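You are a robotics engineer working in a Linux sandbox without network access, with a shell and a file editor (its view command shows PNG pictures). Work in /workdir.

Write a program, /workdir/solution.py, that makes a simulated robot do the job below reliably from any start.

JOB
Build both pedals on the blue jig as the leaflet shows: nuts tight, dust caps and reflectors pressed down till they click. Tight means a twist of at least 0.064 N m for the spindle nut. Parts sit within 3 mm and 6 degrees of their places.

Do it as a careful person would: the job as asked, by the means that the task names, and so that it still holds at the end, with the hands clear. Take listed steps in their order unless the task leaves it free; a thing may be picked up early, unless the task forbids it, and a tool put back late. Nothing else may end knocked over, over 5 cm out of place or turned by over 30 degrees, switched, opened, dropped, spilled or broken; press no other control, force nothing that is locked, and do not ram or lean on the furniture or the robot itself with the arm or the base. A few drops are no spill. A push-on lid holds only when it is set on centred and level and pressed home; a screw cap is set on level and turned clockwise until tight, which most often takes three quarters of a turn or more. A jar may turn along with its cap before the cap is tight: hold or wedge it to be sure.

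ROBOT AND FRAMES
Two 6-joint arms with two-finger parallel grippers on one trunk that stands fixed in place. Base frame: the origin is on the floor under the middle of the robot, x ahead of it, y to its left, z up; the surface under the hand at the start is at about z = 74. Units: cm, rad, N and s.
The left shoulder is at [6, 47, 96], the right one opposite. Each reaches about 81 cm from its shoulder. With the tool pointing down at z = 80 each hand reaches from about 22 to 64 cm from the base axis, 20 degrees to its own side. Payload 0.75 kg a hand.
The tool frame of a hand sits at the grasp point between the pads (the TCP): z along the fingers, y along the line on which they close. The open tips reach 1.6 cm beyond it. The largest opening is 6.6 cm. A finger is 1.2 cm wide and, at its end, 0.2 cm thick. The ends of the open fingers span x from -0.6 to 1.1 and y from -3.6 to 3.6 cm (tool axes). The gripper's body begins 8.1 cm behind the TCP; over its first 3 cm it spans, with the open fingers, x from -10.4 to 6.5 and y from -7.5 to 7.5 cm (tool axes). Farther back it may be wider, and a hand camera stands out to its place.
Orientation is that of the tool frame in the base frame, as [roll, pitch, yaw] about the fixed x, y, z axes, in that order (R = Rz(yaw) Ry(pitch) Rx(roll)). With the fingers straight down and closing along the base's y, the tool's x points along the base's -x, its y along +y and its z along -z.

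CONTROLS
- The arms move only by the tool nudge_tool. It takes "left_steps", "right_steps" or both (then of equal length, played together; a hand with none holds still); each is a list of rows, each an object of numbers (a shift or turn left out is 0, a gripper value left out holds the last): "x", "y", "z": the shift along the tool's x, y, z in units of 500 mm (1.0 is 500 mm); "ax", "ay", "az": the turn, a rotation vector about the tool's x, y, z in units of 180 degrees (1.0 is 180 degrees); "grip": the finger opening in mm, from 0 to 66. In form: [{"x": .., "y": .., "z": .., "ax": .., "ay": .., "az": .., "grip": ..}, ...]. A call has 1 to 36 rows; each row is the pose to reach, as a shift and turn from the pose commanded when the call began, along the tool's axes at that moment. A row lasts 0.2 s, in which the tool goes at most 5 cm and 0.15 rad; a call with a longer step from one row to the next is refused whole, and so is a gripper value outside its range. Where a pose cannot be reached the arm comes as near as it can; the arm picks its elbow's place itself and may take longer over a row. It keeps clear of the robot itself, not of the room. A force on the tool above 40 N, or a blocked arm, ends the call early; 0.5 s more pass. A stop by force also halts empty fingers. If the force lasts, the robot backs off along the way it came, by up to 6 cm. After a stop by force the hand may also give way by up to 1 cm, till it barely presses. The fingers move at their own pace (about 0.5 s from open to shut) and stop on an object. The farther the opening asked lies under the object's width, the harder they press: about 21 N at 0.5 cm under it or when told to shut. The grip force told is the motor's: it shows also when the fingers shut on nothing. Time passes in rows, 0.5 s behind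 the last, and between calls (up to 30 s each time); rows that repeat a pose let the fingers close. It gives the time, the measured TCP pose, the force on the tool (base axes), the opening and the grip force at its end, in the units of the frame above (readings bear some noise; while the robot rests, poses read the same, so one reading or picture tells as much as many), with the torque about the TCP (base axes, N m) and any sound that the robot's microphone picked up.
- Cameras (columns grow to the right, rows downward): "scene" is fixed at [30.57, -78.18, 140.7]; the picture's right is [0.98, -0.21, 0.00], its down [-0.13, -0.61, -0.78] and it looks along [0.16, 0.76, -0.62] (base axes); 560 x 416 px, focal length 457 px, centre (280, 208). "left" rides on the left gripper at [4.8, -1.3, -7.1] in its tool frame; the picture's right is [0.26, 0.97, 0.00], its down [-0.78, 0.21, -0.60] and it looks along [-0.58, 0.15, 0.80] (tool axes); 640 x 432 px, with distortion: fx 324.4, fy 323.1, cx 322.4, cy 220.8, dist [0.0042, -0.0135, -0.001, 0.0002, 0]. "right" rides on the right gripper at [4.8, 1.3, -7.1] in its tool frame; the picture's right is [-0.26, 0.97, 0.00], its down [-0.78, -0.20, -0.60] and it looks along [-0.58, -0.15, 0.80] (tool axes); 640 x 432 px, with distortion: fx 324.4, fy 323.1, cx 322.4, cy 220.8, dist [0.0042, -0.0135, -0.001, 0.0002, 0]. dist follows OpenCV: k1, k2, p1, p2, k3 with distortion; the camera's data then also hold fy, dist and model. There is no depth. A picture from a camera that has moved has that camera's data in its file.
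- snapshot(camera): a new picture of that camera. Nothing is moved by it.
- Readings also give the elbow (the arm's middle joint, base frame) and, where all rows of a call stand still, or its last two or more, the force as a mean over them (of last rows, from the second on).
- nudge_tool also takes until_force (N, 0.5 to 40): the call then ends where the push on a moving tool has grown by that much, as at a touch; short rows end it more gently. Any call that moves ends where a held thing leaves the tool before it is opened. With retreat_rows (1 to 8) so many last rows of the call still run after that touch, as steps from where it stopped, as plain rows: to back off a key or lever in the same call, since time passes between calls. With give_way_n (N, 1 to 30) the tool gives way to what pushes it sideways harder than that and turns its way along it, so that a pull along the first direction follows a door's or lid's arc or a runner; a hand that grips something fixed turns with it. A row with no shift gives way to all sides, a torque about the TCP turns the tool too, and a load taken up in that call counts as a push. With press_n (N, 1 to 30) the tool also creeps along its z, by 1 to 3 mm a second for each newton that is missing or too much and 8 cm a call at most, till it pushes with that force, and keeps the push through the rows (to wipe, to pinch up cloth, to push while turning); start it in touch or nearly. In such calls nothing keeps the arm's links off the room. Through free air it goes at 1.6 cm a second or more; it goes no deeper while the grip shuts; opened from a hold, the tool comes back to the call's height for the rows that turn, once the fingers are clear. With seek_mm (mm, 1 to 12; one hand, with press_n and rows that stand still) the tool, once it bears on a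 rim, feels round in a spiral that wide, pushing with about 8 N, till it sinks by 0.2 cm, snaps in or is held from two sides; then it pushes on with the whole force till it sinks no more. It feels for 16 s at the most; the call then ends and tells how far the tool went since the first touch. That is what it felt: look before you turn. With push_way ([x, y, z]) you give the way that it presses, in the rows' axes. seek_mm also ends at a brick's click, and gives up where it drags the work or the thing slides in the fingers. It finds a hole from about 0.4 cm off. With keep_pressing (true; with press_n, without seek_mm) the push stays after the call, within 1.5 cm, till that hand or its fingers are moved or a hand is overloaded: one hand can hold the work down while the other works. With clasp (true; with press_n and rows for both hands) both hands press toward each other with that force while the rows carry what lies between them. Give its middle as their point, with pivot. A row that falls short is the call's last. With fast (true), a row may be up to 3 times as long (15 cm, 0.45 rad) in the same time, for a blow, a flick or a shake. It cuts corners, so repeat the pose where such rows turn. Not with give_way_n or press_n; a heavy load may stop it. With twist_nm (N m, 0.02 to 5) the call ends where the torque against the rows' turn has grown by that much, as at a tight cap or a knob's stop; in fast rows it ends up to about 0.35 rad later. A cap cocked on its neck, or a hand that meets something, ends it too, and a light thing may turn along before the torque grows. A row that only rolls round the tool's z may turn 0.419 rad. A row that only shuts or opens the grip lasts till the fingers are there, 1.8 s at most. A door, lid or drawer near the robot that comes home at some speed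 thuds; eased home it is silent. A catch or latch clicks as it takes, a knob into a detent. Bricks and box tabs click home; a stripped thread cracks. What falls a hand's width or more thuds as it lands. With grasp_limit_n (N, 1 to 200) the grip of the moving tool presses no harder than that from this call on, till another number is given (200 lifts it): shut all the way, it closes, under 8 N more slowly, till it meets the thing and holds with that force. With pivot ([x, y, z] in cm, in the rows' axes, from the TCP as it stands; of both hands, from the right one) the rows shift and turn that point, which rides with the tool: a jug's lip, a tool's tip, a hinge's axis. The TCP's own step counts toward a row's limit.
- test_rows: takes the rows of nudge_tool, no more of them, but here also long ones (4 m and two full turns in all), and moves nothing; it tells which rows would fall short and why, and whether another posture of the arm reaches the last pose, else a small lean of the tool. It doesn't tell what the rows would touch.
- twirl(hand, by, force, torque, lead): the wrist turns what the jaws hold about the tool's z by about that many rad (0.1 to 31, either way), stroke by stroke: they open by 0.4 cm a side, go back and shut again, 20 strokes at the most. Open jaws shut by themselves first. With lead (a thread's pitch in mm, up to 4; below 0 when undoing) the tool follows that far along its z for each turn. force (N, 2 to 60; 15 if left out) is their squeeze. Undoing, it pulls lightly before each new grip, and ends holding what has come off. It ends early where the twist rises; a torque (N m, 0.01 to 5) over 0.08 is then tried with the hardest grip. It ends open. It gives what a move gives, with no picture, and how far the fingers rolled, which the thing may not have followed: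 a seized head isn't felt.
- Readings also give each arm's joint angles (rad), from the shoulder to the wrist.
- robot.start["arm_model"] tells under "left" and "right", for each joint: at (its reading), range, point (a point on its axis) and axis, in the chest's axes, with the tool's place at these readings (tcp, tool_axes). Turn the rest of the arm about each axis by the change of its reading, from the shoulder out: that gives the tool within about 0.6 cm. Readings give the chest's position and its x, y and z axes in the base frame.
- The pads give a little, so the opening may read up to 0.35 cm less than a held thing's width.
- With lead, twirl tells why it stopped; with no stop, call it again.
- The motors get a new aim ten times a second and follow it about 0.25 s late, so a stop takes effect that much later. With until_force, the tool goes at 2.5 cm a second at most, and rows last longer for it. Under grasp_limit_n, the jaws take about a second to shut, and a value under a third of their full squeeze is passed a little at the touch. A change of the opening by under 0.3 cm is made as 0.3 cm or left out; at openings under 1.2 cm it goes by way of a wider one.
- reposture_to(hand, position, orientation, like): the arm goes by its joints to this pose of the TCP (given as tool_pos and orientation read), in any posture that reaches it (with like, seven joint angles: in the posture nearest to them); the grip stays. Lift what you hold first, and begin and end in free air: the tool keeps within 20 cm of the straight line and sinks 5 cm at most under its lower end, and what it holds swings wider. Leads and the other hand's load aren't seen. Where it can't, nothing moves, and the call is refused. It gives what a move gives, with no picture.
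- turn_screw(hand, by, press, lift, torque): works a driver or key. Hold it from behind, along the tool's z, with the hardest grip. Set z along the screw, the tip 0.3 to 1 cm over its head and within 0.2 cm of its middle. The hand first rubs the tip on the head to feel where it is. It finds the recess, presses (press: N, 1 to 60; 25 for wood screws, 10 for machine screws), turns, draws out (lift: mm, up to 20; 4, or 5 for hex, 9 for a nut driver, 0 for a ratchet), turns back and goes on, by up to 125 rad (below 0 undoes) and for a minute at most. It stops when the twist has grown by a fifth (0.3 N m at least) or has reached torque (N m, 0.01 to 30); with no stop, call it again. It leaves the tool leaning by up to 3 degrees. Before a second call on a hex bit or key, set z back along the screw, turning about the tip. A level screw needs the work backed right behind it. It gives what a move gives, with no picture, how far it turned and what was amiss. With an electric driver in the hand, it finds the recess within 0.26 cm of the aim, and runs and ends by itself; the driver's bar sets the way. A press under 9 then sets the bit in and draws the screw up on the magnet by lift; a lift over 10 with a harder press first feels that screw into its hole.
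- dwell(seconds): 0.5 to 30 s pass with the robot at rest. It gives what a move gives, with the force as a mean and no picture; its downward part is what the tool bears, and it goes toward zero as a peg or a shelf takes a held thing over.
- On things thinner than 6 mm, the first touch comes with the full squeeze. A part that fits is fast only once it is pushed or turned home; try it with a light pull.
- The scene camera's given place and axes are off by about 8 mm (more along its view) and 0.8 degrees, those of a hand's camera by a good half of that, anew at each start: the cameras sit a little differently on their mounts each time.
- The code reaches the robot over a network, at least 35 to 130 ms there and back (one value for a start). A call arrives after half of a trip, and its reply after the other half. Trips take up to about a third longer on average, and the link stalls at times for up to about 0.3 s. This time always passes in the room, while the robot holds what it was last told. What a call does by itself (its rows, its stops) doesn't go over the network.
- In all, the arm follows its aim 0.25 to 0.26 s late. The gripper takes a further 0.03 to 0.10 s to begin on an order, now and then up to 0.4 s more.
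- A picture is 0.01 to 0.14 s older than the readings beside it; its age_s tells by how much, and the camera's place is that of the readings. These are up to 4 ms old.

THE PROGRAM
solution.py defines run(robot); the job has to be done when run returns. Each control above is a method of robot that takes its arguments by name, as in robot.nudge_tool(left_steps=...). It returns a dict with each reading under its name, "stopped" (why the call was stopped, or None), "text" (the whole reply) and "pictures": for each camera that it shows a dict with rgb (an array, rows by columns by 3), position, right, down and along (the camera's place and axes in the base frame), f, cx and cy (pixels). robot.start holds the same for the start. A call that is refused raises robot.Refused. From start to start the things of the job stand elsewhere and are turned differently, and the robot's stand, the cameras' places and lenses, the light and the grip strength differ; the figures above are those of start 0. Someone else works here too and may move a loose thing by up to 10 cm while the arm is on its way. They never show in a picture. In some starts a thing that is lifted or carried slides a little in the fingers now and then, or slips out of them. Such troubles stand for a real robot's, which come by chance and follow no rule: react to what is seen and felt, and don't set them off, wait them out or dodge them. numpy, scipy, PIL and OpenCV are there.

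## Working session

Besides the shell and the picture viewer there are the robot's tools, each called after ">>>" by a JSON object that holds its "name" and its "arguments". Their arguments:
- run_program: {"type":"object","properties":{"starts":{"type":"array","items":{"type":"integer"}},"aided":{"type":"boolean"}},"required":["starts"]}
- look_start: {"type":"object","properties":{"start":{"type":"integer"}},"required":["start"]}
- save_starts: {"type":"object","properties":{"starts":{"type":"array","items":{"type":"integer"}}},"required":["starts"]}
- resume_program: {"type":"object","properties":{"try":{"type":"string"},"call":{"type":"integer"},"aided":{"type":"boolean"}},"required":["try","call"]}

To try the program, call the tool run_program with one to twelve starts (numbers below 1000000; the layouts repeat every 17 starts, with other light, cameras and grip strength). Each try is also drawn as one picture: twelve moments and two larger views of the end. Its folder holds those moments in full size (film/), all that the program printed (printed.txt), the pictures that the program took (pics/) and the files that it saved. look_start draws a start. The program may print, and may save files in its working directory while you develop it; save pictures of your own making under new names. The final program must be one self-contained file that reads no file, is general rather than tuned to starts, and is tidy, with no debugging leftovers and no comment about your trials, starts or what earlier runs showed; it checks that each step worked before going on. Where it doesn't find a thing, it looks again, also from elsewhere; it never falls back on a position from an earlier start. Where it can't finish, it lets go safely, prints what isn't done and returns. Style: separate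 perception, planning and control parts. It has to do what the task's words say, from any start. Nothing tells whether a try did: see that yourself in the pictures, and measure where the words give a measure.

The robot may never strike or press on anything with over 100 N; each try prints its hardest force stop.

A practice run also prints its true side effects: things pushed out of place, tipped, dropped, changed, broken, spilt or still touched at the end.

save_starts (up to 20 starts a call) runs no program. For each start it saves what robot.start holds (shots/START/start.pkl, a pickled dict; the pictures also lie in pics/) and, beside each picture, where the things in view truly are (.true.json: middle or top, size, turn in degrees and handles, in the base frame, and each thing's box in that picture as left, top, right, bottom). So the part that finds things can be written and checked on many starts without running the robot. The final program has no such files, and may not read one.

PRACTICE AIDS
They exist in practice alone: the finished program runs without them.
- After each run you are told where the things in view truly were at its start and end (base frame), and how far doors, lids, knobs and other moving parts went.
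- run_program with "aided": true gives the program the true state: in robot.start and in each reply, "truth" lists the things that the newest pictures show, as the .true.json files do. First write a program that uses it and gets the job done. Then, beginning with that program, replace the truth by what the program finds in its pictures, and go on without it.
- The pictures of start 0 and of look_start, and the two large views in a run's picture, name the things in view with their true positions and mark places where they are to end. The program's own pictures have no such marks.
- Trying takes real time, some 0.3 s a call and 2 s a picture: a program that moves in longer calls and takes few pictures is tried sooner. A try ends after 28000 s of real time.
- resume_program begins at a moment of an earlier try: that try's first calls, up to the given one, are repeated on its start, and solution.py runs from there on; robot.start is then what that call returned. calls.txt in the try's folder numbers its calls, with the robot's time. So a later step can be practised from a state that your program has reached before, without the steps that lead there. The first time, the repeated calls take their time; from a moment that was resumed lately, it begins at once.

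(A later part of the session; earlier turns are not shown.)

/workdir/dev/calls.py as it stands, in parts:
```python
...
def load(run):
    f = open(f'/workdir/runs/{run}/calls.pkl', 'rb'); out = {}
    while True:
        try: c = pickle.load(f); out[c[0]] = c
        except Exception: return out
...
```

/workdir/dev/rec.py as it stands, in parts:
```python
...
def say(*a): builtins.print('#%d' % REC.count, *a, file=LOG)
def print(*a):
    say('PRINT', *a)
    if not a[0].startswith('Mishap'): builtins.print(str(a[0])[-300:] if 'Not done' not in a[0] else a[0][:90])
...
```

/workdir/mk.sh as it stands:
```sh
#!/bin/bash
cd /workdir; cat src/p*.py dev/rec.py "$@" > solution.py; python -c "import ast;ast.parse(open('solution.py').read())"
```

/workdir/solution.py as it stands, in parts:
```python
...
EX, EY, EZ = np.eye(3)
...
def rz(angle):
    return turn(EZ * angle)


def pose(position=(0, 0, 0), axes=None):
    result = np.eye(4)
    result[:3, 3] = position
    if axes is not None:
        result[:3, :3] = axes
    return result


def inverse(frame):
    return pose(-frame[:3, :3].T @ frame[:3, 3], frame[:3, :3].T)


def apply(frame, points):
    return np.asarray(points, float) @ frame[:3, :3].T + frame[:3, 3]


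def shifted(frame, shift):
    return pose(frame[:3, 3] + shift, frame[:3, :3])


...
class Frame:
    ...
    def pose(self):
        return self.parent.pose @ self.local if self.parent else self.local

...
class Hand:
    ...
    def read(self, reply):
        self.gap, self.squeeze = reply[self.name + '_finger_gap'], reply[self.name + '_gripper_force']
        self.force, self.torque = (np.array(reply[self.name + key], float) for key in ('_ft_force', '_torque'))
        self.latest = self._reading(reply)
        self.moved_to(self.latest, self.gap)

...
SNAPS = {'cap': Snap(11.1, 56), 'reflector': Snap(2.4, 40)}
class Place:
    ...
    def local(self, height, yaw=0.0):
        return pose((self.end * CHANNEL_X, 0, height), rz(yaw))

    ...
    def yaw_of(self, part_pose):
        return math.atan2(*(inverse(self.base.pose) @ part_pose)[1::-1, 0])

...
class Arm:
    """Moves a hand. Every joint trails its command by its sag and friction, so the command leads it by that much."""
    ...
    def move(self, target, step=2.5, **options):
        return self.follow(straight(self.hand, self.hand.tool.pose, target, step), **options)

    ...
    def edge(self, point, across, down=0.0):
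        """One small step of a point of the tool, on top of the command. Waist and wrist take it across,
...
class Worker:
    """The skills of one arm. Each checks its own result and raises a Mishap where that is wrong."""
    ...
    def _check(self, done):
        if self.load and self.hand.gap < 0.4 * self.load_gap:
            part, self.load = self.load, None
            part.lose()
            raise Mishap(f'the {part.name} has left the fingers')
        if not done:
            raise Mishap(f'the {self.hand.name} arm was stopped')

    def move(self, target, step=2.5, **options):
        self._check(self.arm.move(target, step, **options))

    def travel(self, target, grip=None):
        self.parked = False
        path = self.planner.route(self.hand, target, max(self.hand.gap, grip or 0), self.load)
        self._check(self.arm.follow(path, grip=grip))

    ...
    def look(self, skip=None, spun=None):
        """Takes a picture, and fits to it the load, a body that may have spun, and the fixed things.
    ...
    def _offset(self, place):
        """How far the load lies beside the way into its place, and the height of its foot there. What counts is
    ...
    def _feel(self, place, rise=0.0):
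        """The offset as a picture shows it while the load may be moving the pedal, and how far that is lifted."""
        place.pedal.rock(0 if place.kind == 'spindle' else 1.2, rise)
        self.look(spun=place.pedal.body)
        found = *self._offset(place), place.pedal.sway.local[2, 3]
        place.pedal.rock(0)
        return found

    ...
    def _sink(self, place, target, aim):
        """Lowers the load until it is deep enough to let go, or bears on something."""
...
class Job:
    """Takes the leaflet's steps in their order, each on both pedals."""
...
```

```bash
cd /workdir; cat > dev/kn2.py <<'EOF'
T0 = time.time()
def prepare(job):
    rng = np.random.default_rng(int(abs(REC.start['left_tool_pos'][0] * 1000 + REC.start['right_tool_pos'][1] * 77))); side = rng.choice([1, -1])
    explore = Job.explore
    def one(self):
        explore(self); self.places = [p for p in self.places if p.pedal.side == side and p.kind not in SNAPS]
    Job.explore = one; Job.turn = lambda *a: None; Job.bring_forward = lambda *a: None; Job.finish = lambda *a: None
    send = Arm._send
    def timed(self, *a):
        if time.time() - T0 > 23 * 60 or REC.count > 470: raise Halt
        return send(self, *a)
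    Arm._send = timed
    def truth(place, tag):
        t = REC.last.get('truth') or [x for p in REC.last.get('pictures', {}).values() for x in p.get('truth', [])]
        t = t.get('things', []) if isinstance(t, dict) else t
        at = place.pose(0)[:2, 3]; near = {x['name'].split()[-1] if 'inner' not in x['name'] else 'inner': np.array(x['centre']) for x in t if np.linalg.norm(np.array(x['centre'][:2]) - at) < 2.5}
        say('TRUTH', tag, {k: v.tolist() for k, v in near.items()})
        return np.linalg.norm((near['washer'] - near.get('bearing', near.get('body', near['washer'])))[:2]) if 'washer' in near else 0
    plain = Worker.insert
    def insert(self, place, goal):
        if place.kind != 'nut': return plain(self, place, goal)
        def target(height, lead=0):
            upright, held = place.pose(height, yaw), self.load.grasp.point
            axes = (upright @ inverse(self.load.local))[:3, :3]
            return pose(apply(upright, held) + lead - axes @ apply(self.load.local, held), axes)
        def felt(tag, rise=0):
            r = self._feel(place, rise)
            try: far = truth(place, tag)
            except Exception as e: say('TRUTH ERROR', repr(e)); far = 0
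            if far > 0.29: say('KNOCKED', tag); raise Halt
            return r
        fit, yaw = place.fit, place.yaw_of(goal)
        self.travel(target(fit.entry + 1.6)); self.look(spun=place.pedal.body); first = rng.integers(2)
        for k in range(14):
            want, guided, old = 0.235 * rz(rng.uniform(0, 7))[:, 0], (k + first) % 3 == 0, k >= 8
            say('CYCLE', k, 'guided' if guided else 'plain', 'old' if old else 'new', want[:2] * 10)
            self.move(target(fit.entry + 0.9, want), 0.6)
            if k == 0: self.look()
            if guided:
                looked = False
                for _ in range(14):
                    beside, height = self._offset(place)
                    if height < fit.entry + 0.5 and not looked: beside, height, _r = self._feel(place); looked = True
                    if height < fit.entry + 0.15 and self.hand.force[2] > self.TOUCH: break
                    self._check(self.arm.edge(self.load.local[:3, 3], -0.6 * (beside - want)[:2] * (height > fit.entry + 0.1), 0.13))
            else:
                self.move(target(fit.entry + 0.4, want), 0.6, free=False, rest=0)
                lead = want - 0.7 * (self._feel(place)[0] - want)
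                self._sink(place, lambda h: target(h, lead), fit.entry + 0.4)
            beside, height, _ = felt('down')
            start = self.hand.tool.pose
            for aim in (0.35, 0.55, 0.75):
                self.move(target(fit.entry + aim) if old else shifted(start, 1.2 * beside + (fit.entry + aim - height) * EZ), 0.6, free=False)
                if self._offset(place)[1] > fit.entry + 0.25: break
            _, height, rise = felt('up', 0.3)
            if rise > max(0.2, height - fit.entry + 0.25): say('CAUGHT'); break
        raise Halt
    Worker.insert = insert
EOF
./mk.sh dev/kn2.py; python -c "import ast;ast.parse(open('solution.py').read())"; sed -n 1,200p dev/dry.py | head -70
```

```text
"""dry.py N...: the whole job on a kinematic stand-in, vision stubbed out, from the survey checkpoints"""
import sys, os, pickle, glob, time
N = int(sys.argv[1]); os.makedirs(f'/workdir/tmp/dry{N}', exist_ok=True); os.chdir(f'/workdir/tmp/dry{N}')
if os.path.exists('log.txt'): os.remove('log.txt')
exec(compile(''.join(open(f).read() for f in sorted(glob.glob('/workdir/src/p*.py'))) + open('/workdir/dev/rec.py').read(), 'all.py', 'exec'))
class Fake:
    class Refused(Exception): pass
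    def __init__(s, n):
        s.start = pickle.load(open(f'/workdir/shots/{n}/start.pkl', 'rb')); s.state = dict(s.start); s.cmd = {}; s.t = 0; s.width = 0; s.click = False; s.force = 0
    def nudge_tool(s, **k):
        h = 'left' if 'left_steps' in k else 'right'; r = k[h + '_steps'][-1]; s.t += .7 + .2 * len(k[h + '_steps'])
        T = s.cmd[h] = s.cmd[h] @ pose(50 * np.array([r[a] for a in 'xyz']), turn(math.pi * np.array([r['a' + a] for a in 'xyz'])))
        s.state.update({h + '_tool_pos': T[:3, 3], h + '_orientation': Rotation.from_matrix(T[:3, :3]).as_euler('xyz'), 'stopped': None, 'clock': s.t, h + '_ft_force': [0, 0, s.force]})
        if 'grip' in r: s.state[h + '_finger_gap'] = max(r['grip'] / 10, s.width)
        return dict(s.state, **({'heard': 'snap'} if s.click else {}))
fake = Fake(N); REC = Recorder(fake)
ck = sorted(glob.glob(f'/workdir/runs/03[56]_start{N}/ck/*.pkl'))[0]; job = restore(ck, REC)
for h in job.scene.hands: h.links.parent = getattr(h.links, 'base', None) or h.links.parent
for w in job.workers.values(): w.arm.command = fake.cmd[w.hand.name] = w.hand.latest; fake.state[w.hand.name + '_finger_gap'] = w.hand.gap
Arm._band = lambda s, q, h: np.zeros(6)
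class Dummy:
    count = 100
    def fit(s, *a): return 1
    def track(s, *a): return 1
Worker.look = lambda s, skip=None, spun=None: Dummy()
Worker._caught = lambda *a: True
hook(Job, 'bring_forward', before=lambda j, place: say('== BUILD', str(place) + '(early)', 't=0'))
Scene.check_loose = lambda *a: None
Scene.confirms = staticmethod(lambda *a: True)
Place.clicked = False
Dummy.presence = lambda *a: 1
def spot(s, part, *a): part.state = 'free'; return True
Scene.spot = spot
draw = lambda v: None
def setw(w): fake.width = w
hook(Worker, 'pick', before=lambda w, part, g: setw(g.width))
hook(Worker, '_let_go', before=lambda w: setw(0))
hook(Worker, 'press', before=lambda *a: (setw(0), setattr(fake, 'force', 5)), after=lambda *a: setattr(fake, 'force', 0))
def push(a, *x): a.clicks += 1; return True
Arm.push = push
def tighten(w, nut, pedal, axes):
    w.travel(backed(pad_pose(apply(pedal.sway.pose, 12.5 * EZ), axes, .3), 4), 2.3); w.move(pad_pose(apply(pedal.sway.pose, 12.5 * EZ), axes, .3)); say('tighten', w.hand.name, att(w.hand.tool.pose))
Worker.screw = lambda w, nut, pedal, wrench, n: tighten(w, nut, pedal, wrench.axes) or True
import itertools as _it; _c = _it.count(); Dummy.washer_offset = lambda *a: np.array([[0.4, 0.1, 0], [0.1, 0.2, 0], [0, 0.2, 0], [0, 0, 0]][next(_c) % 4], float)
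Place.wrench = None
job.sights = 1
for p in job.scene.parts: p.failures = []; p.tray = p.home = None
job.scene.jig.shape = jig_shape()
def inserted(r, w, place, goal): pass
hook(Job, 'leg', after=lambda l, s, place, detour=None: l.hand is None or say('plan %.1f' % l.cost, l.hand.name, 'final' if l.final else 'REST', 'pt', l.grasp.point, 'skew %.0f way %s' % (np.linalg.norm(l.grasp.skew) / DEG, l.grasp.ways[0]), att(place.part.pose @ l.grasp.tool), '->', att(l.target @ l.grasp.tool)))
hook(Planner, 'fingertips', after=lambda r, *a, **k: say('tips %.1f' % r[0], r[1].name, att(pose(axes=r[2]))))
hook(Worker, 'sweep', after=lambda r, w, body, by, *a: say('swept by %.0f' % (by / DEG), w.hand.name, where(body)))
hook(Job, 'build', before=lambda j, place: say('== BUILD', place, 't=%.0f cpu=%.0f' % (REC.clock, time.process_time())))
hook(Worker, 'watch', after=watched)
def mishap(s, *a): Exception.__init__(s, *a); say('MISHAP', *a)
Mishap.__init__ = mishap
def watch(a, path, *x, **k):
    w = job.workers[a.hand]
    if len(path) > 5 and k.get('free', True):
        rooms = np.array([job.planner.room(a.hand, a.hand.tool_at(q), a.hand.gap, w.load) for q in path])
        if rooms[:, 0].min() < .5: say('  TIGHT', rooms.min(0))
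    bad = np.abs(a.kinematics.confine(np.array(path)) - path).max(1) > .002
    if bad.any(): say('  LIMIT', np.array(path)[bad][0])
hook(Arm, 'follow', before=watch)
if len(sys.argv) > 2:
    import cProfile; cProfile.run('job.work()', 'prof')
else: job.work()
job.finish(); say('END t=%.0f cpu=%.0f' % (REC.clock, time.process_time()))
```

```bash
cd /workdir; sed -e "s|^if len(sys.argv) > 2:|class Halt2: pass\nexec(open('/workdir/dev/kn2.py').read()); prepare(job); job.places = [p for p in job.places if p.pedal.side == 1 and p.kind not in SNAPS]; fake.state['truth'] = [dict(name='spindle washer', centre=[54, 7.8, 86.7]), dict(name='pedal body', centre=[54, 7.8, 82.2])]\nif len(sys.argv) > 2:|" dev/dry.py > tmp/dry2.py; OMP_NUM_THREADS=1 python tmp/dry2.py 0 2>&1 | tail -3; grep -c CYCLE tmp/dry0/log.txt; grep "CYCLE\|TRUTH\|BUILD" tmp/dry0/log.txt | head -16; tail -2 tmp/dry0/log.txt
```

```text
  File "all.py", line 2657, in bring
  File "<string>", line 57, in insert
Halt
14
#1 == BUILD the left pedal's spindle t=3 cpu=1
#18 == BUILD the left pedal's seal t=30 cpu=1
#42 == BUILD the left pedal's inner bearing t=68 cpu=2
#66 == BUILD the left pedal's body t=106 cpu=3
#90 == BUILD the left pedal's outer bearing t=144 cpu=4
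#108 == BUILD the left pedal's washer t=176 cpu=5
#125 == BUILD the left pedal's nut t=202 cpu=6
#137 CYCLE 0 plain new [-1.95 -1.32]
#141 TRUTH down {'washer': [54.0, 7.8, 86.7], 'body': [54.0, 7.8, 82.2]}
#142 TRUTH up {'washer': [54.0, 7.8, 86.7], 'body': [54.0, 7.8, 82.2]}
#142 CYCLE 1 plain new [2.06 1.12]
#146 TRUTH down {'washer': [54.0, 7.8, 86.7], 'body': [54.0, 7.8, 82.2]}
#147 TRUTH up {'washer': [54.0, 7.8, 86.7], 'body': [54.0, 7.8, 82.2]}
#147 CYCLE 2 guided new [2.14 0.97]
#162 TRUTH down {'washer': [54.0, 7.8, 86.7], 'body': [54.0, 7.8, 82.2]}
#163 TRUTH up {'washer': [54.0, 7.8, 86.7], 'body': [54.0, 7.8, 82.2]}
#250 TRUTH down {'washer': [54.0, 7.8, 86.7], 'body': [54.0, 7.8, 82.2]}
#251 TRUTH up {'washer': [54.0, 7.8, 86.7], 'body': [54.0, 7.8, 82.2]}
```

>>> {"name": "run_program", "arguments": {"starts": [300,301,302,303,304,305,306,307,308,309,310,311], "aided": true}}

```text
start 300: the program ran to its end; ended at 496 s after 333 calls; force stops 0; side effects: pd nut is still touched; picture: runs/061_start300/film.png
truly, at the start (base frame, cm): pedal spindle middle [67.7, 23.3, 81.7], turned -86.0 degrees; dust seal middle [52.5, 22.2, 76.4], turned -86.0 degrees; inner bearing middle [52.1, 28.0, 76.5], turned -86.0 degrees; pedal body middle [40.2, 18.9, 78.4], turned 113.0 degrees; outer bearing middle [51.6, 33.7, 76.5], turned -86.0 degrees; spindle washer middle [51.2, 39.5, 76.4], turned -86.0 degrees; pedal spindle middle [60.4, -14.6, 81.7], turned -95.0 degrees; dust seal middle [45.3, -13.3, 76.4], turned -95.0 degrees; inner bearing middle [44.8, -19.1, 76.5], turned -95.0 degrees; pedal body middle [37.9, -25.2, 78.4], turned 59.0 degrees; outer bearing middle [44.3, -24.9, 76.5], turned -95.0 degrees; spindle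 washer middle [43.8, -30.6, 76.4], turned -95.0 degrees; spindle nut middle [59.7, 22.7, 76.6], turned -86.0 degrees; dust cap middle [57.2, 48.7, 75.0], turned 86.0 degrees; pedal reflector middle [58.8, 34.5, 78.5], turned -86.0 degrees; pedal reflector middle [58.3, 40.3, 78.5], turned -86.0 degrees
truly, at the end (base frame, cm): pedal spindle middle [67.7, 23.3, 81.7], turned -86.0 degrees; dust seal middle [52.5, 22.2, 76.4], turned -86.0 degrees; pedal body middle [40.2, 18.9, 78.4], turned 113.0 degrees; outer bearing middle [51.6, 33.7, 76.5], turned -86.0 degrees; spindle washer middle [51.2, 39.5, 76.4], turned -86.0 degrees; pedal spindle middle [54.2, -0.6, 82.0], turned -90.0 degrees; pedal body middle [54.2, -0.6, 82.8], turned 61.0 degrees; outer bearing middle [54.4, -0.5, 86.9], turned 23.0 degrees; spindle washer middle [54.6, -0.4, 87.3], turned 37.0 degrees; spindle nut middle [59.7, 22.7, 76.6], turned -86.0 degrees; dust cap middle [57.2, 48.7, 75.0], turned 86.0 degrees; pedal reflector middle [58.8, 34.5, 78.5], turned -86.0 degrees; pedal reflector middle [58.3, 40.3, 78.5], turned -86.0 degrees; spindle nut middle [54.4, -0.5, 88.5], turned -30.0 degrees; dust cap middle [70.5, -25.1, 75.0], turned 62.0 degrees; pedal reflector middle [51.5, -25.7, 78.5], turned -95.0 degrees

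start 301: the program ran to its end; ended at 488 s after 320 calls; force stops 0; side effects: pd nut is still touched; picture: runs/061_start301/film.png
truly, at the start (base frame, cm): pedal spindle middle [66.4, 22.1, 81.7], turned -94.0 degrees; dust seal middle [51.3, 23.1, 76.4], turned -94.0 degrees; inner bearing middle [51.6, 28.9, 76.5], turned -94.0 degrees; pedal body middle [66.9, 9.4, 78.4], turned 60.0 degrees; pedal spindle middle [60.9, -20.7, 81.7], turned -103.0 degrees; dust seal middle [46.0, -17.4, 76.4], turned -103.0 degrees; inner bearing middle [44.8, -23.1, 76.5], turned -103.0 degrees; pedal body middle [43.5, -41.8, 78.4], turned 11.0 degrees; outer bearing middle [43.5, -28.7, 76.5], turned -103.0 degrees; spindle washer middle [42.2, -34.4, 76.4], turned -103.0 degrees; spindle nut middle [58.4, 22.6, 76.6], turned -94.0 degrees; dust cap middle [48.5, 13.1, 75.0], turned 47.0 degrees; pedal reflector middle [59.2, 34.4, 78.5], turned -94.0 degrees; pedal reflector middle [59.6, 40.2, 78.5], turned -94.0 degrees; spindle nut middle [53.1, -19.0, 76.6], turned -103.0 degrees; dust cap middle [62.1, -2.4, 75.0], turned 56.0 degrees
truly, at the end (base frame, cm): pedal spindle middle [66.4, 22.1, 81.7], turned -94.0 degrees; dust seal middle [51.3, 23.1, 76.4], turned -94.0 degrees; inner bearing middle [51.6, 28.9, 76.5], turned -94.0 degrees; pedal body middle [66.9, 9.4, 78.4], turned 60.0 degrees; outer bearing middle [52.0, 34.7, 76.5], turned -94.0 degrees; spindle washer middle [52.4, 40.5, 76.4], turned -94.0 degrees; pedal spindle middle [54.0, -5.8, 81.8], turned -90.0 degrees; pedal body middle [54.0, -5.8, 82.5], turned -110.0 degrees; spindle washer middle [53.9, -5.8, 87.0], turned 38.0 degrees; spindle nut middle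 [58.4, 22.6, 76.6], turned -94.0 degrees; dust cap middle [48.5, 13.1, 75.0], turned 47.0 degrees; pedal reflector middle [59.2, 34.4, 78.5], turned -94.0 degrees; pedal reflector middle [59.6, 40.2, 78.5], turned -94.0 degrees; spindle nut middle [54.0, -5.8, 88.2], turned -149.0 degrees; dust cap middle [62.1, -2.4, 75.0], turned 56.0 degrees; pedal reflector middle [50.5, -30.5, 78.5], turned -103.0 degrees

start 302: the program ran to its end; ended at 478 s after 354 calls; force stops 0; side effects: pd nut is still touched; picture: runs/061_start302/film.png
truly, at the start (base frame, cm): pedal spindle middle [65.7, 22.0, 81.7], turned -91.0 degrees; dust seal middle [50.5, 22.2, 76.4], turned -91.0 degrees; inner bearing middle [50.6, 28.0, 76.5], turned -91.0 degrees; pedal body middle [63.4, 10.0, 78.4], turned 125.0 degrees; outer bearing middle [50.6, 33.8, 76.5], turned -91.0 degrees; spindle washer middle [50.7, 39.6, 76.4], turned -91.0 degrees; pedal spindle middle [64.9, -19.4, 81.7], turned -88.0 degrees; dust seal middle [49.7, -19.9, 76.4], turned -88.0 degrees; inner bearing middle [49.9, -25.7, 76.5], turned -88.0 degrees; pedal body middle [69.0, -3.7, 78.4], turned 126.0 degrees; spindle nut middle [57.7, 22.1, 76.6], turned -91.0 degrees; dust cap middle [45.0, 7.7, 75.0], turned 85.0 degrees; pedal reflector middle [57.8, 33.9, 78.5], turned -91.0 degrees; pedal reflector middle [57.9, 39.7, 78.5], turned -91.0 degrees; spindle nut middle [56.9, -19.6, 76.6], turned -88.0 degrees; dust cap middle [38.7, -13.0, 75.0], turned 96.0 degrees
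truly, at the end (base frame, cm): pedal spindle middle [54.1, 7.7, 82.4], turned -90.0 degrees; pedal body middle [54.0, 7.7, 83.1], turned 100.0 degrees; outer bearing middle [54.0, 7.6, 87.3], turned 152.0 degrees; spindle washer middle [54.1, 7.6, 87.6], turned -60.0 degrees; dust seal middle [49.7, -19.9, 76.4], turned -88.0 degrees; inner bearing middle [49.9, -25.7, 76.5], turned -88.0 degrees; pedal body middle [69.0, -3.7, 78.4], turned 126.0 degrees; spindle nut middle [54.1, 7.6, 88.9], turned -91.0 degrees; dust cap middle [45.0, 7.7, 75.0], turned 85.0 degrees; pedal reflector middle [57.8, 33.9, 78.5], turned -91.0 degrees; pedal reflector middle [57.9, 39.7, 78.5], turned -91.0 degrees; spindle nut middle [56.9, -19.6, 76.6], turned -88.0 degrees; dust cap middle [38.7, -13.0, 75.0], turned 96.0 degrees; pedal reflector middle [57.2, -31.4, 78.5], turned -88.0 degrees; pedal reflector middle [57.4, -37.2, 78.5], turned -88.0 degrees; pedal parts board middle [58.5, 30.9, 76.2], turned -91.0 degrees

start 303: the program ran to its end; ended at 494 s after 357 calls; force stops 0; side effects: pd nut is still touched; picture: runs/061_start303/film.png
truly, at the start (base frame, cm): pedal spindle middle [63.8, 10.3, 81.7], turned -100.0 degrees; dust seal middle [48.8, 12.8, 76.4], turned -100.0 degrees; inner bearing middle [49.8, 18.5, 76.5], turned -100.0 degrees; pedal body middle [37.6, 21.6, 78.4], turned -54.0 degrees; outer bearing middle [50.8, 24.2, 76.5], turned -100.0 degrees; spindle washer middle [51.7, 30.0, 76.4], turned -100.0 degrees; pedal spindle middle [52.9, -21.1, 81.7], turned -91.0 degrees; dust seal middle [37.7, -20.8, 76.4], turned -91.0 degrees; inner bearing middle [37.6, -26.6, 76.5], turned -91.0 degrees; pedal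 body middle [60.6, -6.0, 78.4], turned -142.0 degrees; outer bearing middle [37.4, -32.4, 76.5], turned -91.0 degrees; spindle washer middle [37.3, -38.2, 76.4], turned -91.0 degrees; spindle nut middle [55.9, 11.6, 76.6], turned -100.0 degrees; dust cap middle [38.9, 4.3, 75.0], turned -10.0 degrees; pedal reflector middle [57.9, 23.2, 78.5], turned -100.0 degrees; pedal reflector middle [58.9, 29.0, 78.5], turned -100.0 degrees
truly, at the end (base frame, cm): pedal spindle middle [63.8, 10.3, 81.7], turned -100.0 degrees; dust seal middle [48.8, 12.8, 76.4], turned -100.0 degrees; inner bearing middle [49.8, 18.5, 76.5], turned -100.0 degrees; pedal body middle [37.6, 21.6, 78.4], turned -54.0 degrees; outer bearing middle [50.8, 24.2, 76.5], turned -100.0 degrees; spindle washer middle [51.7, 30.0, 76.4], turned -100.0 degrees; pedal spindle middle [54.0, -10.8, 81.5], turned -86.0 degrees; pedal body middle [54.0, -10.8, 82.2], turned -88.0 degrees; outer bearing middle [53.9, -10.8, 86.4], turned 65.0 degrees; spindle washer middle [53.5, -11.0, 86.7], turned 62.0 degrees; spindle nut middle [55.9, 11.6, 76.6], turned -100.0 degrees; dust cap middle [38.9, 4.3, 75.0], turned -10.0 degrees; pedal reflector middle [57.9, 23.2, 78.5], turned -100.0 degrees; pedal reflector middle [58.9, 29.0, 78.5], turned -100.0 degrees; spindle nut middle [54.0, -10.8, 88.7], turned -151.0 degrees; dust cap middle [70.0, -28.7, 75.0], turned -18.0 degrees

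start 304: the program ran to its end; ended at 405 s after 280 calls; force stops 0; side effects: pd nut is still touched; picture: runs/061_start304/film.png
truly, at the start (base frame, cm): pedal spindle middle [68.1, 27.0, 81.7], turned -65.0 degrees; dust seal middle [54.4, 20.5, 76.4], turned -65.0 degrees; inner bearing middle [51.9, 25.8, 76.5], turned -65.0 degrees; pedal body middle [38.2, 32.7, 75.1], turned 116.0 degrees; outer bearing middle [49.4, 31.0, 76.5], turned -65.0 degrees; spindle washer middle [46.9, 36.3, 76.4], turned -65.0 degrees; pedal spindle middle [57.8, -22.1, 81.7], turned -91.0 degrees; dust seal middle [42.6, -21.9, 76.4], turned -91.0 degrees; inner bearing middle [42.5, -27.7, 76.5], turned -91.0 degrees; pedal body middle [69.8, -28.4, 78.4], turned 91.0 degrees; outer bearing middle [42.4, -33.5, 76.5], turned -91.0 degrees; spindle washer middle [42.3, -39.3, 76.4], turned -91.0 degrees; spindle nut middle [60.9, 23.6, 76.6], turned -65.0 degrees; dust cap middle [63.4, 30.0, 76.4], turned -9.0 degrees; pedal reflector middle [55.8, 34.3, 78.5], turned -65.0 degrees; pedal reflector middle [53.4, 39.5, 78.5], turned -65.0 degrees
truly, at the end (base frame, cm): pedal spindle middle [54.2, 7.6, 82.1], turned -89.0 degrees; pedal body middle [54.2, 7.6, 82.8], turned -89.0 degrees; outer bearing middle [54.4, 7.5, 87.0], turned 178.0 degrees; spindle washer middle [54.4, 7.4, 87.3], turned 162.0 degrees; pedal spindle middle [57.8, -22.1, 81.7], turned -91.0 degrees; dust seal middle [42.6, -21.9, 76.4], turned -91.0 degrees; inner bearing middle [42.5, -27.7, 76.5], turned -91.0 degrees; pedal body middle [69.8, -28.4, 78.4], turned 91.0 degrees; outer bearing middle [42.4, -33.5, 76.5], turned -91.0 degrees; spindle washer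 middle [42.3, -39.3, 76.4], turned -91.0 degrees; spindle nut middle [54.4, 7.4, 88.6], turned -89.0 degrees; pedal reflector middle [55.9, 34.3, 78.5], turned -65.0 degrees; pedal reflector middle [53.4, 39.5, 78.5], turned -65.0 degrees; spindle nut middle [49.8, -22.0, 76.6], turned -91.0 degrees; dust cap middle [61.2, -10.8, 75.0], turned 64.0 degrees; pedal reflector middle [49.6, -33.8, 78.5], turned -91.0 degrees

start 305: the program ran to its end; ended at 489 s after 328 calls; force stops 0; side effects: pd nut is still touched; picture: runs/061_start305/film.png
truly, at the start (base frame, cm): pedal spindle middle [51.4, 19.1, 81.7], turned -107.0 degrees; dust seal middle [36.8, 23.5, 76.4], turned -107.0 degrees; inner bearing middle [38.4, 29.0, 76.5], turned -107.0 degrees; pedal body middle [37.1, 48.6, 78.4], turned -151.0 degrees; outer bearing middle [40.1, 34.6, 76.5], turned -107.0 degrees; spindle washer middle [41.7, 40.1, 76.4], turned -107.0 degrees; pedal spindle middle [62.1, -14.7, 81.7], turned -85.0 degrees; dust seal middle [47.0, -16.1, 76.4], turned -85.0 degrees; inner bearing middle [47.5, -21.9, 76.5], turned -85.0 degrees; pedal body middle [63.5, -39.7, 78.4], turned 35.0 degrees; outer bearing middle [48.0, -27.6, 76.5], turned -85.0 degrees; spindle washer middle [48.6, -33.4, 76.4], turned -85.0 degrees; spindle nut middle [43.7, 21.4, 76.6], turned -107.0 degrees; dust cap middle [59.6, 44.4, 75.0], turned 101.0 degrees; pedal reflector middle [47.0, 32.7, 78.5], turned -107.0 degrees; pedal reflector middle [48.7, 38.3, 78.5], turned -107.0 degrees
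truly, at the end (base frame, cm): pedal spindle middle [53.9, 7.8, 82.1], turned -90.0 degrees; pedal body middle [53.9, 7.8, 82.8], turned 100.0 degrees; outer bearing middle [53.9, 7.7, 87.0], turned 102.0 degrees; spindle washer middle [53.9, 7.7, 87.3], turned -33.0 degrees; pedal spindle middle [62.1, -14.7, 81.7], turned -85.0 degrees; dust seal middle [47.0, -16.1, 76.4], turned -85.0 degrees; inner bearing middle [47.5, -21.9, 76.5], turned -85.0 degrees; pedal body middle [63.5, -39.7, 78.4], turned 35.0 degrees; outer bearing middle [48.0, -27.6, 76.5], turned -85.0 degrees; spindle washer middle [48.6, -33.4, 76.4], turned -85.0 degrees; spindle nut middle [53.8, 7.7, 88.6], turned 150.0 degrees; dust cap middle [59.6, 44.4, 75.0], turned 101.0 degrees; dust cap middle [47.2, 9.2, 75.0], turned 168.0 degrees; pedal reflector middle [55.2, -27.2, 78.5], turned -85.0 degrees; pedal reflector middle [55.7, -33.0, 78.5], turned -85.0 degrees; pedal parts board middle [46.9, 29.7, 76.2], turned -107.0 degrees

start 306: the program ran to its end; ended at 414 s after 282 calls; force stops 0; side effects: pd nut is still touched; picture: runs/061_start306/film.png
truly, at the start (base frame, cm): pedal spindle middle [50.8, 17.9, 81.7], turned -96.0 degrees; dust seal middle [35.7, 19.4, 76.4], turned -96.0 degrees; inner bearing middle [36.3, 25.1, 76.5], turned -96.0 degrees; pedal body middle [55.4, 38.2, 79.8], turned -166.0 degrees; outer bearing middle [36.8, 30.9, 76.5], turned -96.0 degrees; spindle washer middle [37.4, 36.7, 76.4], turned -96.0 degrees; pedal spindle middle [64.0, -16.2, 81.7], turned -88.0 degrees; dust seal middle [48.8, -16.8, 76.4], turned -88.0 degrees; inner bearing middle [49.0, -22.6, 76.5], turned -88.0 degrees; pedal body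 middle [43.6, -5.1, 78.4], turned 61.0 degrees; outer bearing middle [49.2, -28.4, 76.5], turned -88.0 degrees; spindle washer middle [49.4, -34.2, 76.4], turned -88.0 degrees; spindle nut middle [42.9, 18.7, 76.6], turned -96.0 degrees; dust cap middle [45.2, 44.1, 75.0], turned 4.0 degrees; pedal reflector middle [44.0, 30.4, 78.5], turned -96.0 degrees; pedal reflector middle [44.6, 36.2, 78.5], turned -96.0 degrees
truly, at the end (base frame, cm): pedal spindle middle [54.0, 7.8, 82.1], turned -90.0 degrees; pedal body middle [54.0, 7.8, 82.8], turned 99.0 degrees; spindle washer middle [54.0, 7.8, 87.3], turned 6.0 degrees; dust seal middle [48.8, -16.8, 76.4], turned -88.0 degrees; pedal body middle [43.6, -5.1, 78.4], turned 61.0 degrees; spindle nut middle [54.1, 7.8, 88.5], turned 150.0 degrees; pedal reflector middle [56.6, -34.1, 78.5], turned -88.0 degrees; pedal parts board middle [44.5, 27.4, 76.2], turned -96.0 degrees; leaflet middle [82.3, -8.5, 87.3], turned -92.0 degrees; pedal parts board middle [57.1, -25.3, 76.2], turned -88.0 degrees

start 307: the program ran to its end; ended at 418 s after 314 calls; force stops 0; side effects: pd nut is still touched; picture: runs/061_start307/film.png
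truly, at the start (base frame, cm): pedal spindle middle [68.1, 23.3, 81.7], turned -74.0 degrees; dust seal middle [53.5, 19.2, 76.4], turned -74.0 degrees; inner bearing middle [51.9, 24.8, 76.5], turned -74.0 degrees; pedal body middle [38.6, 30.1, 78.4], turned -2.0 degrees; outer bearing middle [50.4, 30.4, 76.5], turned -74.0 degrees; pedal spindle middle [63.8, -21.8, 81.7], turned -93.0 degrees; dust seal middle [48.6, -20.9, 76.4], turned -93.0 degrees; inner bearing middle [48.2, -26.7, 76.5], turned -93.0 degrees; pedal body middle [38.2, -9.6, 78.4], turned -80.0 degrees; outer bearing middle [47.9, -32.5, 76.5], turned -93.0 degrees; spindle washer middle [47.5, -38.3, 76.4], turned -93.0 degrees; spindle nut middle [60.4, 21.2, 76.6], turned -74.0 degrees; dust cap middle [45.0, 5.4, 75.0], turned 13.0 degrees; pedal reflector middle [57.2, 32.5, 78.5], turned -74.0 degrees; pedal reflector middle [55.7, 38.1, 78.5], turned -74.0 degrees; spindle nut middle [55.8, -21.4, 76.6], turned -93.0 degrees
truly, at the end (base frame, cm): pedal spindle middle [53.9, 7.7, 82.1], turned -91.0 degrees; pedal body middle [53.9, 7.8, 82.9], turned -81.0 degrees; spindle washer middle [53.8, 7.7, 87.4], turned -24.0 degrees; pedal spindle middle [63.8, -21.8, 81.7], turned -93.0 degrees; dust seal middle [48.6, -20.9, 76.4], turned -93.0 degrees; inner bearing middle [48.2, -26.7, 76.5], turned -93.0 degrees; pedal body middle [38.2, -9.6, 78.4], turned -80.0 degrees; outer bearing middle [47.9, -32.5, 76.5], turned -93.0 degrees; spindle washer middle [47.5, -38.3, 76.4], turned -93.0 degrees; spindle nut middle [53.8, 7.7, 88.6], turned -91.0 degrees; dust cap middle [45.0, 5.4, 75.0], turned 13.0 degrees; spindle nut middle [55.8, -21.4, 76.6], turned -93.0 degrees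; dust cap middle [63.7, 2.9, 75.0], turned -1.0 degrees; pedal reflector middle [55.1, -33.1, 78.5], turned -93.0 degrees; pedal reflector middle [54.7, -38.9, 78.5], turned -93.0 degrees; pedal parts board middle [58.7, 29.9, 76.2], turned -75.0 degrees

start 308: the program ran to its end; ended at 392 s after 275 calls; force stops 0; side effects: pd nut is still touched; picture: runs/061_start308/film.png
truly, at the start (base frame, cm): pedal spindle middle [60.6, 19.7, 81.7], turned -83.0 degrees; dust seal middle [45.5, 17.9, 76.4], turned -83.0 degrees; inner bearing middle [44.8, 23.7, 76.5], turned -83.0 degrees; pedal body middle [48.7, 10.3, 78.4], turned 106.0 degrees; outer bearing middle [44.2, 29.5, 76.5], turned -83.0 degrees; spindle washer middle [43.5, 35.2, 76.4], turned -83.0 degrees; pedal spindle middle [62.2, -18.8, 81.7], turned -84.0 degrees; dust seal middle [47.1, -20.5, 76.4], turned -84.0 degrees; inner bearing middle [47.8, -26.2, 76.5], turned -84.0 degrees; pedal body middle [39.5, -9.9, 78.4], turned 33.0 degrees; spindle nut middle [52.6, 18.8, 76.6], turned -83.0 degrees; dust cap middle [65.6, 7.1, 75.0], turned -22.0 degrees; pedal reflector middle [51.3, 30.5, 78.5], turned -83.0 degrees; pedal reflector middle [50.6, 36.2, 78.5], turned -83.0 degrees; spindle nut middle [54.3, -19.7, 76.6], turned -84.0 degrees; dust cap middle [41.8, 4.7, 75.0], turned -5.0 degrees
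truly, at the end (base frame, cm): pedal spindle middle [60.6, 19.7, 81.7], turned -83.0 degrees; dust seal middle [45.5, 17.9, 76.4], turned -83.0 degrees; inner bearing middle [44.8, 23.7, 76.5], turned -83.0 degrees; pedal body middle [48.7, 10.3, 78.4], turned 106.0 degrees; outer bearing middle [44.2, 29.5, 76.5], turned -83.0 degrees; spindle washer middle [43.5, 35.2, 76.4], turned -83.0 degrees; pedal spindle middle [54.0, -5.9, 81.9], turned -89.0 degrees; pedal body middle [53.9, -6.0, 82.7], turned 71.0 degrees; spindle washer middle [53.9, -6.0, 87.1], turned 16.0 degrees; spindle nut middle [52.6, 18.8, 76.6], turned -83.0 degrees; dust cap middle [65.6, 7.1, 75.0], turned -22.0 degrees; pedal reflector middle [51.3, 30.5, 78.5], turned -83.0 degrees; pedal reflector middle [50.6, 36.2, 78.5], turned -83.0 degrees; spindle nut middle [53.9, -6.0, 88.4], turned -30.0 degrees; dust cap middle [41.8, 4.7, 75.0], turned -5.0 degrees; pedal parts board middle [56.0, -28.3, 76.2], turned -84.0 degrees

start 309: the program ran to its end; ended at 400 s after 294 calls; force stops 0; side effects: pd nut is still touched; picture: runs/061_start309/film.png
truly, at the start (base frame, cm): pedal spindle middle [67.4, 22.5, 81.7], turned -70.0 degrees; dust seal middle [53.1, 17.3, 76.4], turned -70.0 degrees; inner bearing middle [51.1, 22.8, 76.5], turned -70.0 degrees; pedal body middle [63.3, 0.9, 78.4], turned -170.0 degrees; outer bearing middle [49.1, 28.3, 76.5], turned -70.0 degrees; spindle washer middle [47.2, 33.7, 76.4], turned -70.0 degrees; pedal spindle middle [58.8, -20.4, 81.7], turned -87.0 degrees; dust seal middle [43.6, -21.1, 76.4], turned -87.0 degrees; inner bearing middle [43.9, -26.9, 76.5], turned -87.0 degrees; pedal body middle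 [45.6, -48.9, 78.4], turned 145.0 degrees; outer bearing middle [44.2, -32.7, 76.5], turned -87.0 degrees; spindle washer middle [44.5, -38.5, 76.4], turned -87.0 degrees; spindle nut middle [59.8, 19.8, 76.6], turned -70.0 degrees; dust cap middle [38.8, 36.1, 75.0], turned 31.0 degrees; pedal reflector middle [55.9, 30.9, 78.5], turned -70.0 degrees; pedal reflector middle [53.9, 36.3, 78.5], turned -70.0 degrees
truly, at the end (base frame, cm): pedal spindle middle [54.0, 2.8, 82.4], turned -90.0 degrees; pedal body middle [54.0, 2.9, 83.1], turned -111.0 degrees; spindle washer middle [54.0, 3.0, 87.7], turned -121.0 degrees; pedal spindle middle [58.8, -20.4, 81.7], turned -87.0 degrees; dust seal middle [43.6, -21.1, 76.4], turned -87.0 degrees; inner bearing middle [43.9, -26.9, 76.5], turned -87.0 degrees; spindle nut middle [54.0, 3.0, 88.9], turned -111.0 degrees; dust cap middle [38.8, 36.1, 75.0], turned 31.0 degrees; pedal reflector middle [55.8, 30.9, 78.5], turned -70.0 degrees; pedal reflector middle [53.9, 36.4, 78.5], turned -71.0 degrees; spindle nut middle [50.8, -20.8, 76.6], turned -87.0 degrees; dust cap middle [40.8, -6.7, 75.0], turned -48.0 degrees; pedal reflector middle [51.4, -32.5, 78.5], turned -87.0 degrees; pedal reflector middle [51.7, -38.3, 78.5], turned -87.0 degrees; pedal parts board middle [57.6, 28.4, 76.2], turned -71.0 degrees; leaflet middle [86.0, -5.9, 87.3], turned -89.0 degrees

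start 310: the program ran to its end; ended at 438 s after 300 calls; force stops 0; side effects: pd nut is still touched; picture: runs/061_start310/film.png
truly, at the start (base frame, cm): pedal spindle middle [57.6, 22.6, 81.7], turned -105.0 degrees; dust seal middle [43.0, 26.5, 76.4], turned -105.0 degrees; inner bearing middle [44.5, 32.1, 76.5], turned -105.0 degrees; pedal body middle [67.6, 4.1, 78.4], turned 121.0 degrees; outer bearing middle [45.9, 37.7, 76.5], turned -105.0 degrees; spindle washer middle [47.4, 43.3, 76.4], turned -105.0 degrees; pedal spindle middle [64.0, -19.2, 81.7], turned -101.0 degrees; dust seal middle [49.0, -16.4, 76.4], turned -101.0 degrees; inner bearing middle [48.0, -22.1, 76.5], turned -101.0 degrees; pedal body middle [64.2, -34.1, 79.8], turned 47.0 degrees; outer bearing middle [46.9, -27.8, 76.5], turned -101.0 degrees; spindle washer middle [45.8, -33.5, 76.4], turned -101.0 degrees; spindle nut middle [49.9, 24.7, 76.6], turned -105.0 degrees; dust cap middle [38.5, 13.1, 75.0], turned 104.0 degrees; pedal reflector middle [53.0, 36.1, 78.5], turned -105.0 degrees; pedal reflector middle [54.5, 41.7, 78.5], turned -105.0 degrees
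truly, at the end (base frame, cm): pedal spindle middle [57.6, 22.6, 81.7], turned -105.0 degrees; dust seal middle [43.0, 26.5, 76.4], turned -105.0 degrees; inner bearing middle [44.5, 32.1, 76.5], turned -105.0 degrees; pedal body middle [67.6, 4.1, 78.4], turned 121.0 degrees; outer bearing middle [45.9, 37.7, 76.5], turned -105.0 degrees; spindle washer middle [47.4, 43.3, 76.4], turned -105.0 degrees; pedal spindle middle [54.1, -5.7, 81.9], turned -90.0 degrees; pedal body middle [54.1, -5.8, 82.6], turned 71.0 degrees; outer bearing middle [54.1, -5.7, 86.8], turned 5.0 degrees; spindle washer middle [54.2, -5.7, 87.1], turned 23.0 degrees; dust cap middle [38.5, 13.1, 75.0], turned 104.0 degrees; pedal reflector middle [54.5, 41.7, 78.5], turned -105.0 degrees; spindle nut middle [54.2, -5.7, 88.3], turned -131.0 degrees; dust cap middle [38.1, -36.5, 75.0], turned 82.0 degrees; pedal reflector middle [53.9, -29.3, 78.5], turned -101.0 degrees; pedal reflector middle [52.8, -35.0, 78.5], turned -101.0 degrees

start 311: the program ran to its end; ended at 473 s after 345 calls; force stops 0; side effects: pd nut is still touched; picture: runs/061_start311/film.png
truly, at the start (base frame, cm): pedal spindle middle [65.3, 20.9, 81.7], turned -91.0 degrees; dust seal middle [50.1, 21.1, 76.4], turned -91.0 degrees; inner bearing middle [50.1, 26.9, 76.5], turned -91.0 degrees; pedal body middle [66.8, 38.7, 79.8], turned 150.0 degrees; outer bearing middle [50.2, 32.7, 76.5], turned -91.0 degrees; spindle washer middle [50.2, 38.5, 76.4], turned -91.0 degrees; pedal spindle middle [50.1, -15.8, 81.7], turned -96.0 degrees; dust seal middle [35.0, -14.2, 76.4], turned -96.0 degrees; inner bearing middle [34.4, -20.0, 76.5], turned -96.0 degrees; pedal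 body middle [38.5, -42.7, 75.1], turned -179.0 degrees; outer bearing middle [33.8, -25.7, 76.5], turned -96.0 degrees; spindle washer middle [33.2, -31.5, 76.4], turned -96.0 degrees; spindle nut middle [57.3, 21.0, 76.6], turned -91.0 degrees; dust cap middle [40.3, 27.4, 75.0], turned -63.0 degrees; pedal reflector middle [57.4, 32.8, 78.5], turned -91.0 degrees; pedal reflector middle [57.4, 38.6, 78.5], turned -91.0 degrees
truly, at the end (base frame, cm): pedal spindle middle [54.0, 7.8, 82.1], turned -90.0 degrees; pedal body middle [54.0, 7.7, 82.8], turned 100.0 degrees; spindle washer middle [54.1, 7.7, 87.3], turned 124.0 degrees; pedal spindle middle [50.1, -15.8, 81.7], turned -96.0 degrees; dust seal middle [35.0, -14.2, 76.4], turned -96.0 degrees; inner bearing middle [34.4, -20.0, 76.5], turned -96.0 degrees; pedal body middle [38.5, -42.7, 75.1], turned -179.0 degrees; spindle nut middle [54.0, 7.7, 88.6], turned -90.0 degrees; dust cap middle [40.3, 27.4, 75.0], turned -63.0 degrees; pedal reflector middle [57.4, 32.8, 78.5], turned -90.0 degrees; pedal reflector middle [57.4, 38.6, 78.5], turned -91.0 degrees; spindle nut middle [42.1, -14.9, 76.6], turned -96.0 degrees; dust cap middle [59.1, -27.4, 75.0], turned 118.0 degrees; pedal reflector middle [40.9, -26.7, 78.5], turned -96.0 degrees; pedal reflector middle [40.3, -32.5, 78.5], turned -96.0 degrees; pedal parts board middle [58.1, 29.8, 76.2], turned -90.0 degrees
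```

```bash
cd /workdir; cp tmp/solution_060.py solution.py; cat > dev/kn2s.py <<'EOF'
import glob,re,ast,numpy as np,sys
num=lambda s:[float(x) for x in re.findall(r'-?\d+\.?\d*',s)]
for f in sorted(glob.glob(f'/workdir/runs/{sys.argv[1]}_start*/log.txt')):
    print(f[-11:-8]); line=''; last=None
    for l in open(f):
        if 'CYCLE' in l:
            if line: print(line)
            p=l.split(); line='  %s %s %s want(%.1f %.1f)'%(p[2],p[3][0],p[4],*num(l.split('[')[1]))
        elif ' feel ' in l: last=num(l.split('feel')[1])
        elif 'TRUTH' in l and line:
            t=ast.literal_eval(l[l.index('{'):]); ref=t.get('bearing',t.get('body')); g=lambda k:('%d,%d'%tuple(np.round((np.array(t[k])-ref)[:2]*10)) if k in t and ref else '?')
            line+=' | %s (%.1f %.1f) h%.2f F%.0f nut %s z%s W %s'%(l.split()[2],last[0],last[1],last[2]-12,last[6],g('nut'),t.get('nut',[0,0,0])[2],g('washer'))
        elif 'CAUGHT' in l or 'KNOCKED' in l or 'MISHAP' in l: line+=' '+l.split()[1]
    print(line)
EOF
python dev/kn2s.py 061
```

```text
300
  0 p new want(2.2 0.9) | down (2.8 1.0) h0.53 F4 nut ? z0 W 0,0 | up (7.8 2.5) h1.00 F-0 nut ? z0 W 0,0
  1 p new want(0.4 -2.3) | down (2.7 -0.1) h0.55 F9 nut ? z0 W 0,0 | up (5.1 0.3) h1.24 F-2 nut ? z0 W 0,0
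  2 g new want(-2.3 -0.6) | down (-1.5 -0.4) h0.57 F4 nut ? z0 W 0,0 | up (-0.6 0.1) h0.47 F-4 nut ? z0 W 2,1
  3 p new want(1.8 1.6) | down (0.2 0.7) h0.42 F5 nut ? z0 W 2,1 | up (0.2 0.5) h0.50 F-5 nut ? z0 W 2,1 CAUGHT
301
 MISHAP MISHAP MISHAP MISHAP MISHAP MISHAP MISHAP
  0 p new want(1.5 -1.8) | down (0.5 0.9) h0.38 F6 nut ? z0 W 0,0 | up (0.4 0.8) h0.43 F-5 nut ? z0 W 0,0 CAUGHT
302
  0 p new want(1.9 -1.3) | down (2.7 -1.5) h0.51 F4 nut 3,-1 z88.1 W 1,0 | up (7.4 -2.4) h1.19 F-0 nut 7,-2 z88.7 W 0,-1
  1 p new want(-1.0 -2.1) | down (-0.0 -0.7) h0.31 F4 nut 0,0 z88.0 W 0,0 | up (0.0 -0.5) h0.33 F-4 nut 1,0 z88.8 W 1,0 CAUGHT
303
  0 p new want(-0.9 2.1) | down (-0.5 2.7) h0.60 F4 nut 0,3 z88.1 W 0,0 | up (-0.9 8.9) h0.77 F0 nut -1,7 z88.5 W 1,0
  1 p new want(-1.3 1.9) | down (-1.3 2.2) h0.59 F6 nut -1,2 z88.1 W 1,0 | up (-1.8 6.2) h0.75 F-4 nut -1,5 z88.5 W 1,0
  2 g new want(-1.2 -2.0) | down (1.2 0.1) h-0.24 F5 nut -1,-2 z88.1 W 0,0 | up (1.9 3.7) h0.85 F-3 nut 1,-1 z89.4 W 1,0
  3 p new want(0.8 -2.2) | down (0.4 -3.4) h0.88 F-1 nut 0,-4 z88.3 W 1,0 | up (2.0 -4.4) h1.26 F-0 nut 2,-5 z88.6 W 1,0
  4 p new want(-2.3 -0.4) | down (-2.9 -0.4) h0.72 F6 nut -2,0 z88.2 W 1,1 | up (-3.4 2.0) h1.05 F-2 nut -4,2 z88.4 W 0,0
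  5 g new want(0.6 -2.3) | down (2.6 0.2) h-0.07 F6 nut 1,-3 z88.2 W 1,0 | up (4.9 2.0) h2.01 F-2 nut 5,1 z89.5 W 0,0
  6 p new want(-2.3 -0.3) | down (-2.1 0.6) h0.68 F9 nut -1,1 z88.2 W 1,0 | up (-1.9 3.4) h0.99 F-2 nut -2,2 z88.6 W 0,0
  7 p new want(-2.3 -0.4) | down (-4.2 -2.6) h0.70 F4 nut -3,-1 z88.2 W 2,1 | up (-7.2 0.3) h0.82 F-1 nut -7,-1 z88.5 W 0,0
  8 g old want(-1.7 1.6) | down (-2.8 2.4) h0.83 F12 nut -2,2 z88.3 W 1,0 | up (-0.3 1.1) h1.04 F-2 nut 0,1 z88.5 W 0,0
  9 p old want(2.3 -0.6) | down (2.9 0.6) h0.63 F9 nut 4,0 z88.1 W 1,0 | up (0.5 1.3) h1.07 F-2 nut ? z0 W -4,-2 KNOCKED
304
  0 g new want(1.2 -2.0) | down (-0.1 -1.1) h0.39 F4 nut 1,-2 z88.0 W 1,-2 | up (-0.1 -0.9) h0.38 F-4 nut 0,-1 z88.6 W 0,-1 CAUGHT
305
  0 p new want(2.4 0.1) | down (1.3 1.3) h0.55 F4 nut 3,1 z88.2 W 1,0 | up (6.4 1.7) h1.00 F-3 nut 7,2 z88.5 W 1,0
  1 p new want(-0.9 -2.1) | down (-0.9 -1.8) h0.36 F6 nut -1,0 z88.0 W 0,0 | up (-0.9 -1.0) h0.47 F-4 nut -1,0 z88.6 W 0,0 CAUGHT
306
  0 p new want(-1.8 -1.5) | down (-0.0 -0.8) h0.29 F7 nut 1,0 z88.0 W 0,0 | up (0.1 -0.8) h0.30 F-4 nut 1,0 z88.5 W 0,0 CAUGHT
307
  0 g new want(1.0 -2.1) | down (0.1 -1.5) h0.39 F3 nut 0,0 z88.0 W 0,0 | up (-0.0 -1.1) h0.42 F-5 nut -1,-1 z88.6 W -1,-1 CAUGHT
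308
  0 p new want(-1.8 -1.6) | down (-0.5 -1.7) h0.56 F4 nut ? z0 W 0,0 | up (1.1 0.9) h0.50 F-1 nut 0,0 z88.4 W 0,0 CAUGHT
309
  0 p new want(0.6 2.3) | down (0.2 1.9) h0.60 F8 nut 0,2 z88.1 W -1,0 | up (0.8 0.8) h0.50 F-4 nut 0,1 z88.9 W 0,1 CAUGHT
310
  0 p new want(-2.1 -0.9) | down (-2.9 -1.3) h0.68 F5 nut -3,-2 z88.1 W 0,0 | up (-6.5 -3.9) h0.84 F-1 nut -7,-4 z88.3 W 0,0
  1 p new want(-0.1 -2.4) | down (-0.7 -2.4) h0.64 F5 nut -2,-2 z88.1 W 0,0 | up (-1.6 -3.8) h0.96 F-1 nut -2,-4 z88.5 W 0,0
  2 g new want(1.6 -1.7) | down (0.4 0.8) h0.52 F5 nut 0,0 z88.0 W 0,0 | up (0.3 0.5) h0.49 F-4 nut 1,0 z88.3 W 1,0 CAUGHT
311
  0 p new want(2.4 -0.0) | down (5.3 -0.2) h0.85 F8 nut 6,0 z88.5 W 0,0 | up (15.8 -1.0) h1.59 F-1 nut 16,-1 z89.2 W 0,0
  1 p new want(0.1 -2.4) | down (-0.7 0.1) h0.33 F4 nut 0,0 z88.0 W 0,0 | up (-0.5 0.3) h0.41 F-4 nut 0,0 z88.6 W 1,0 CAUGHT
```

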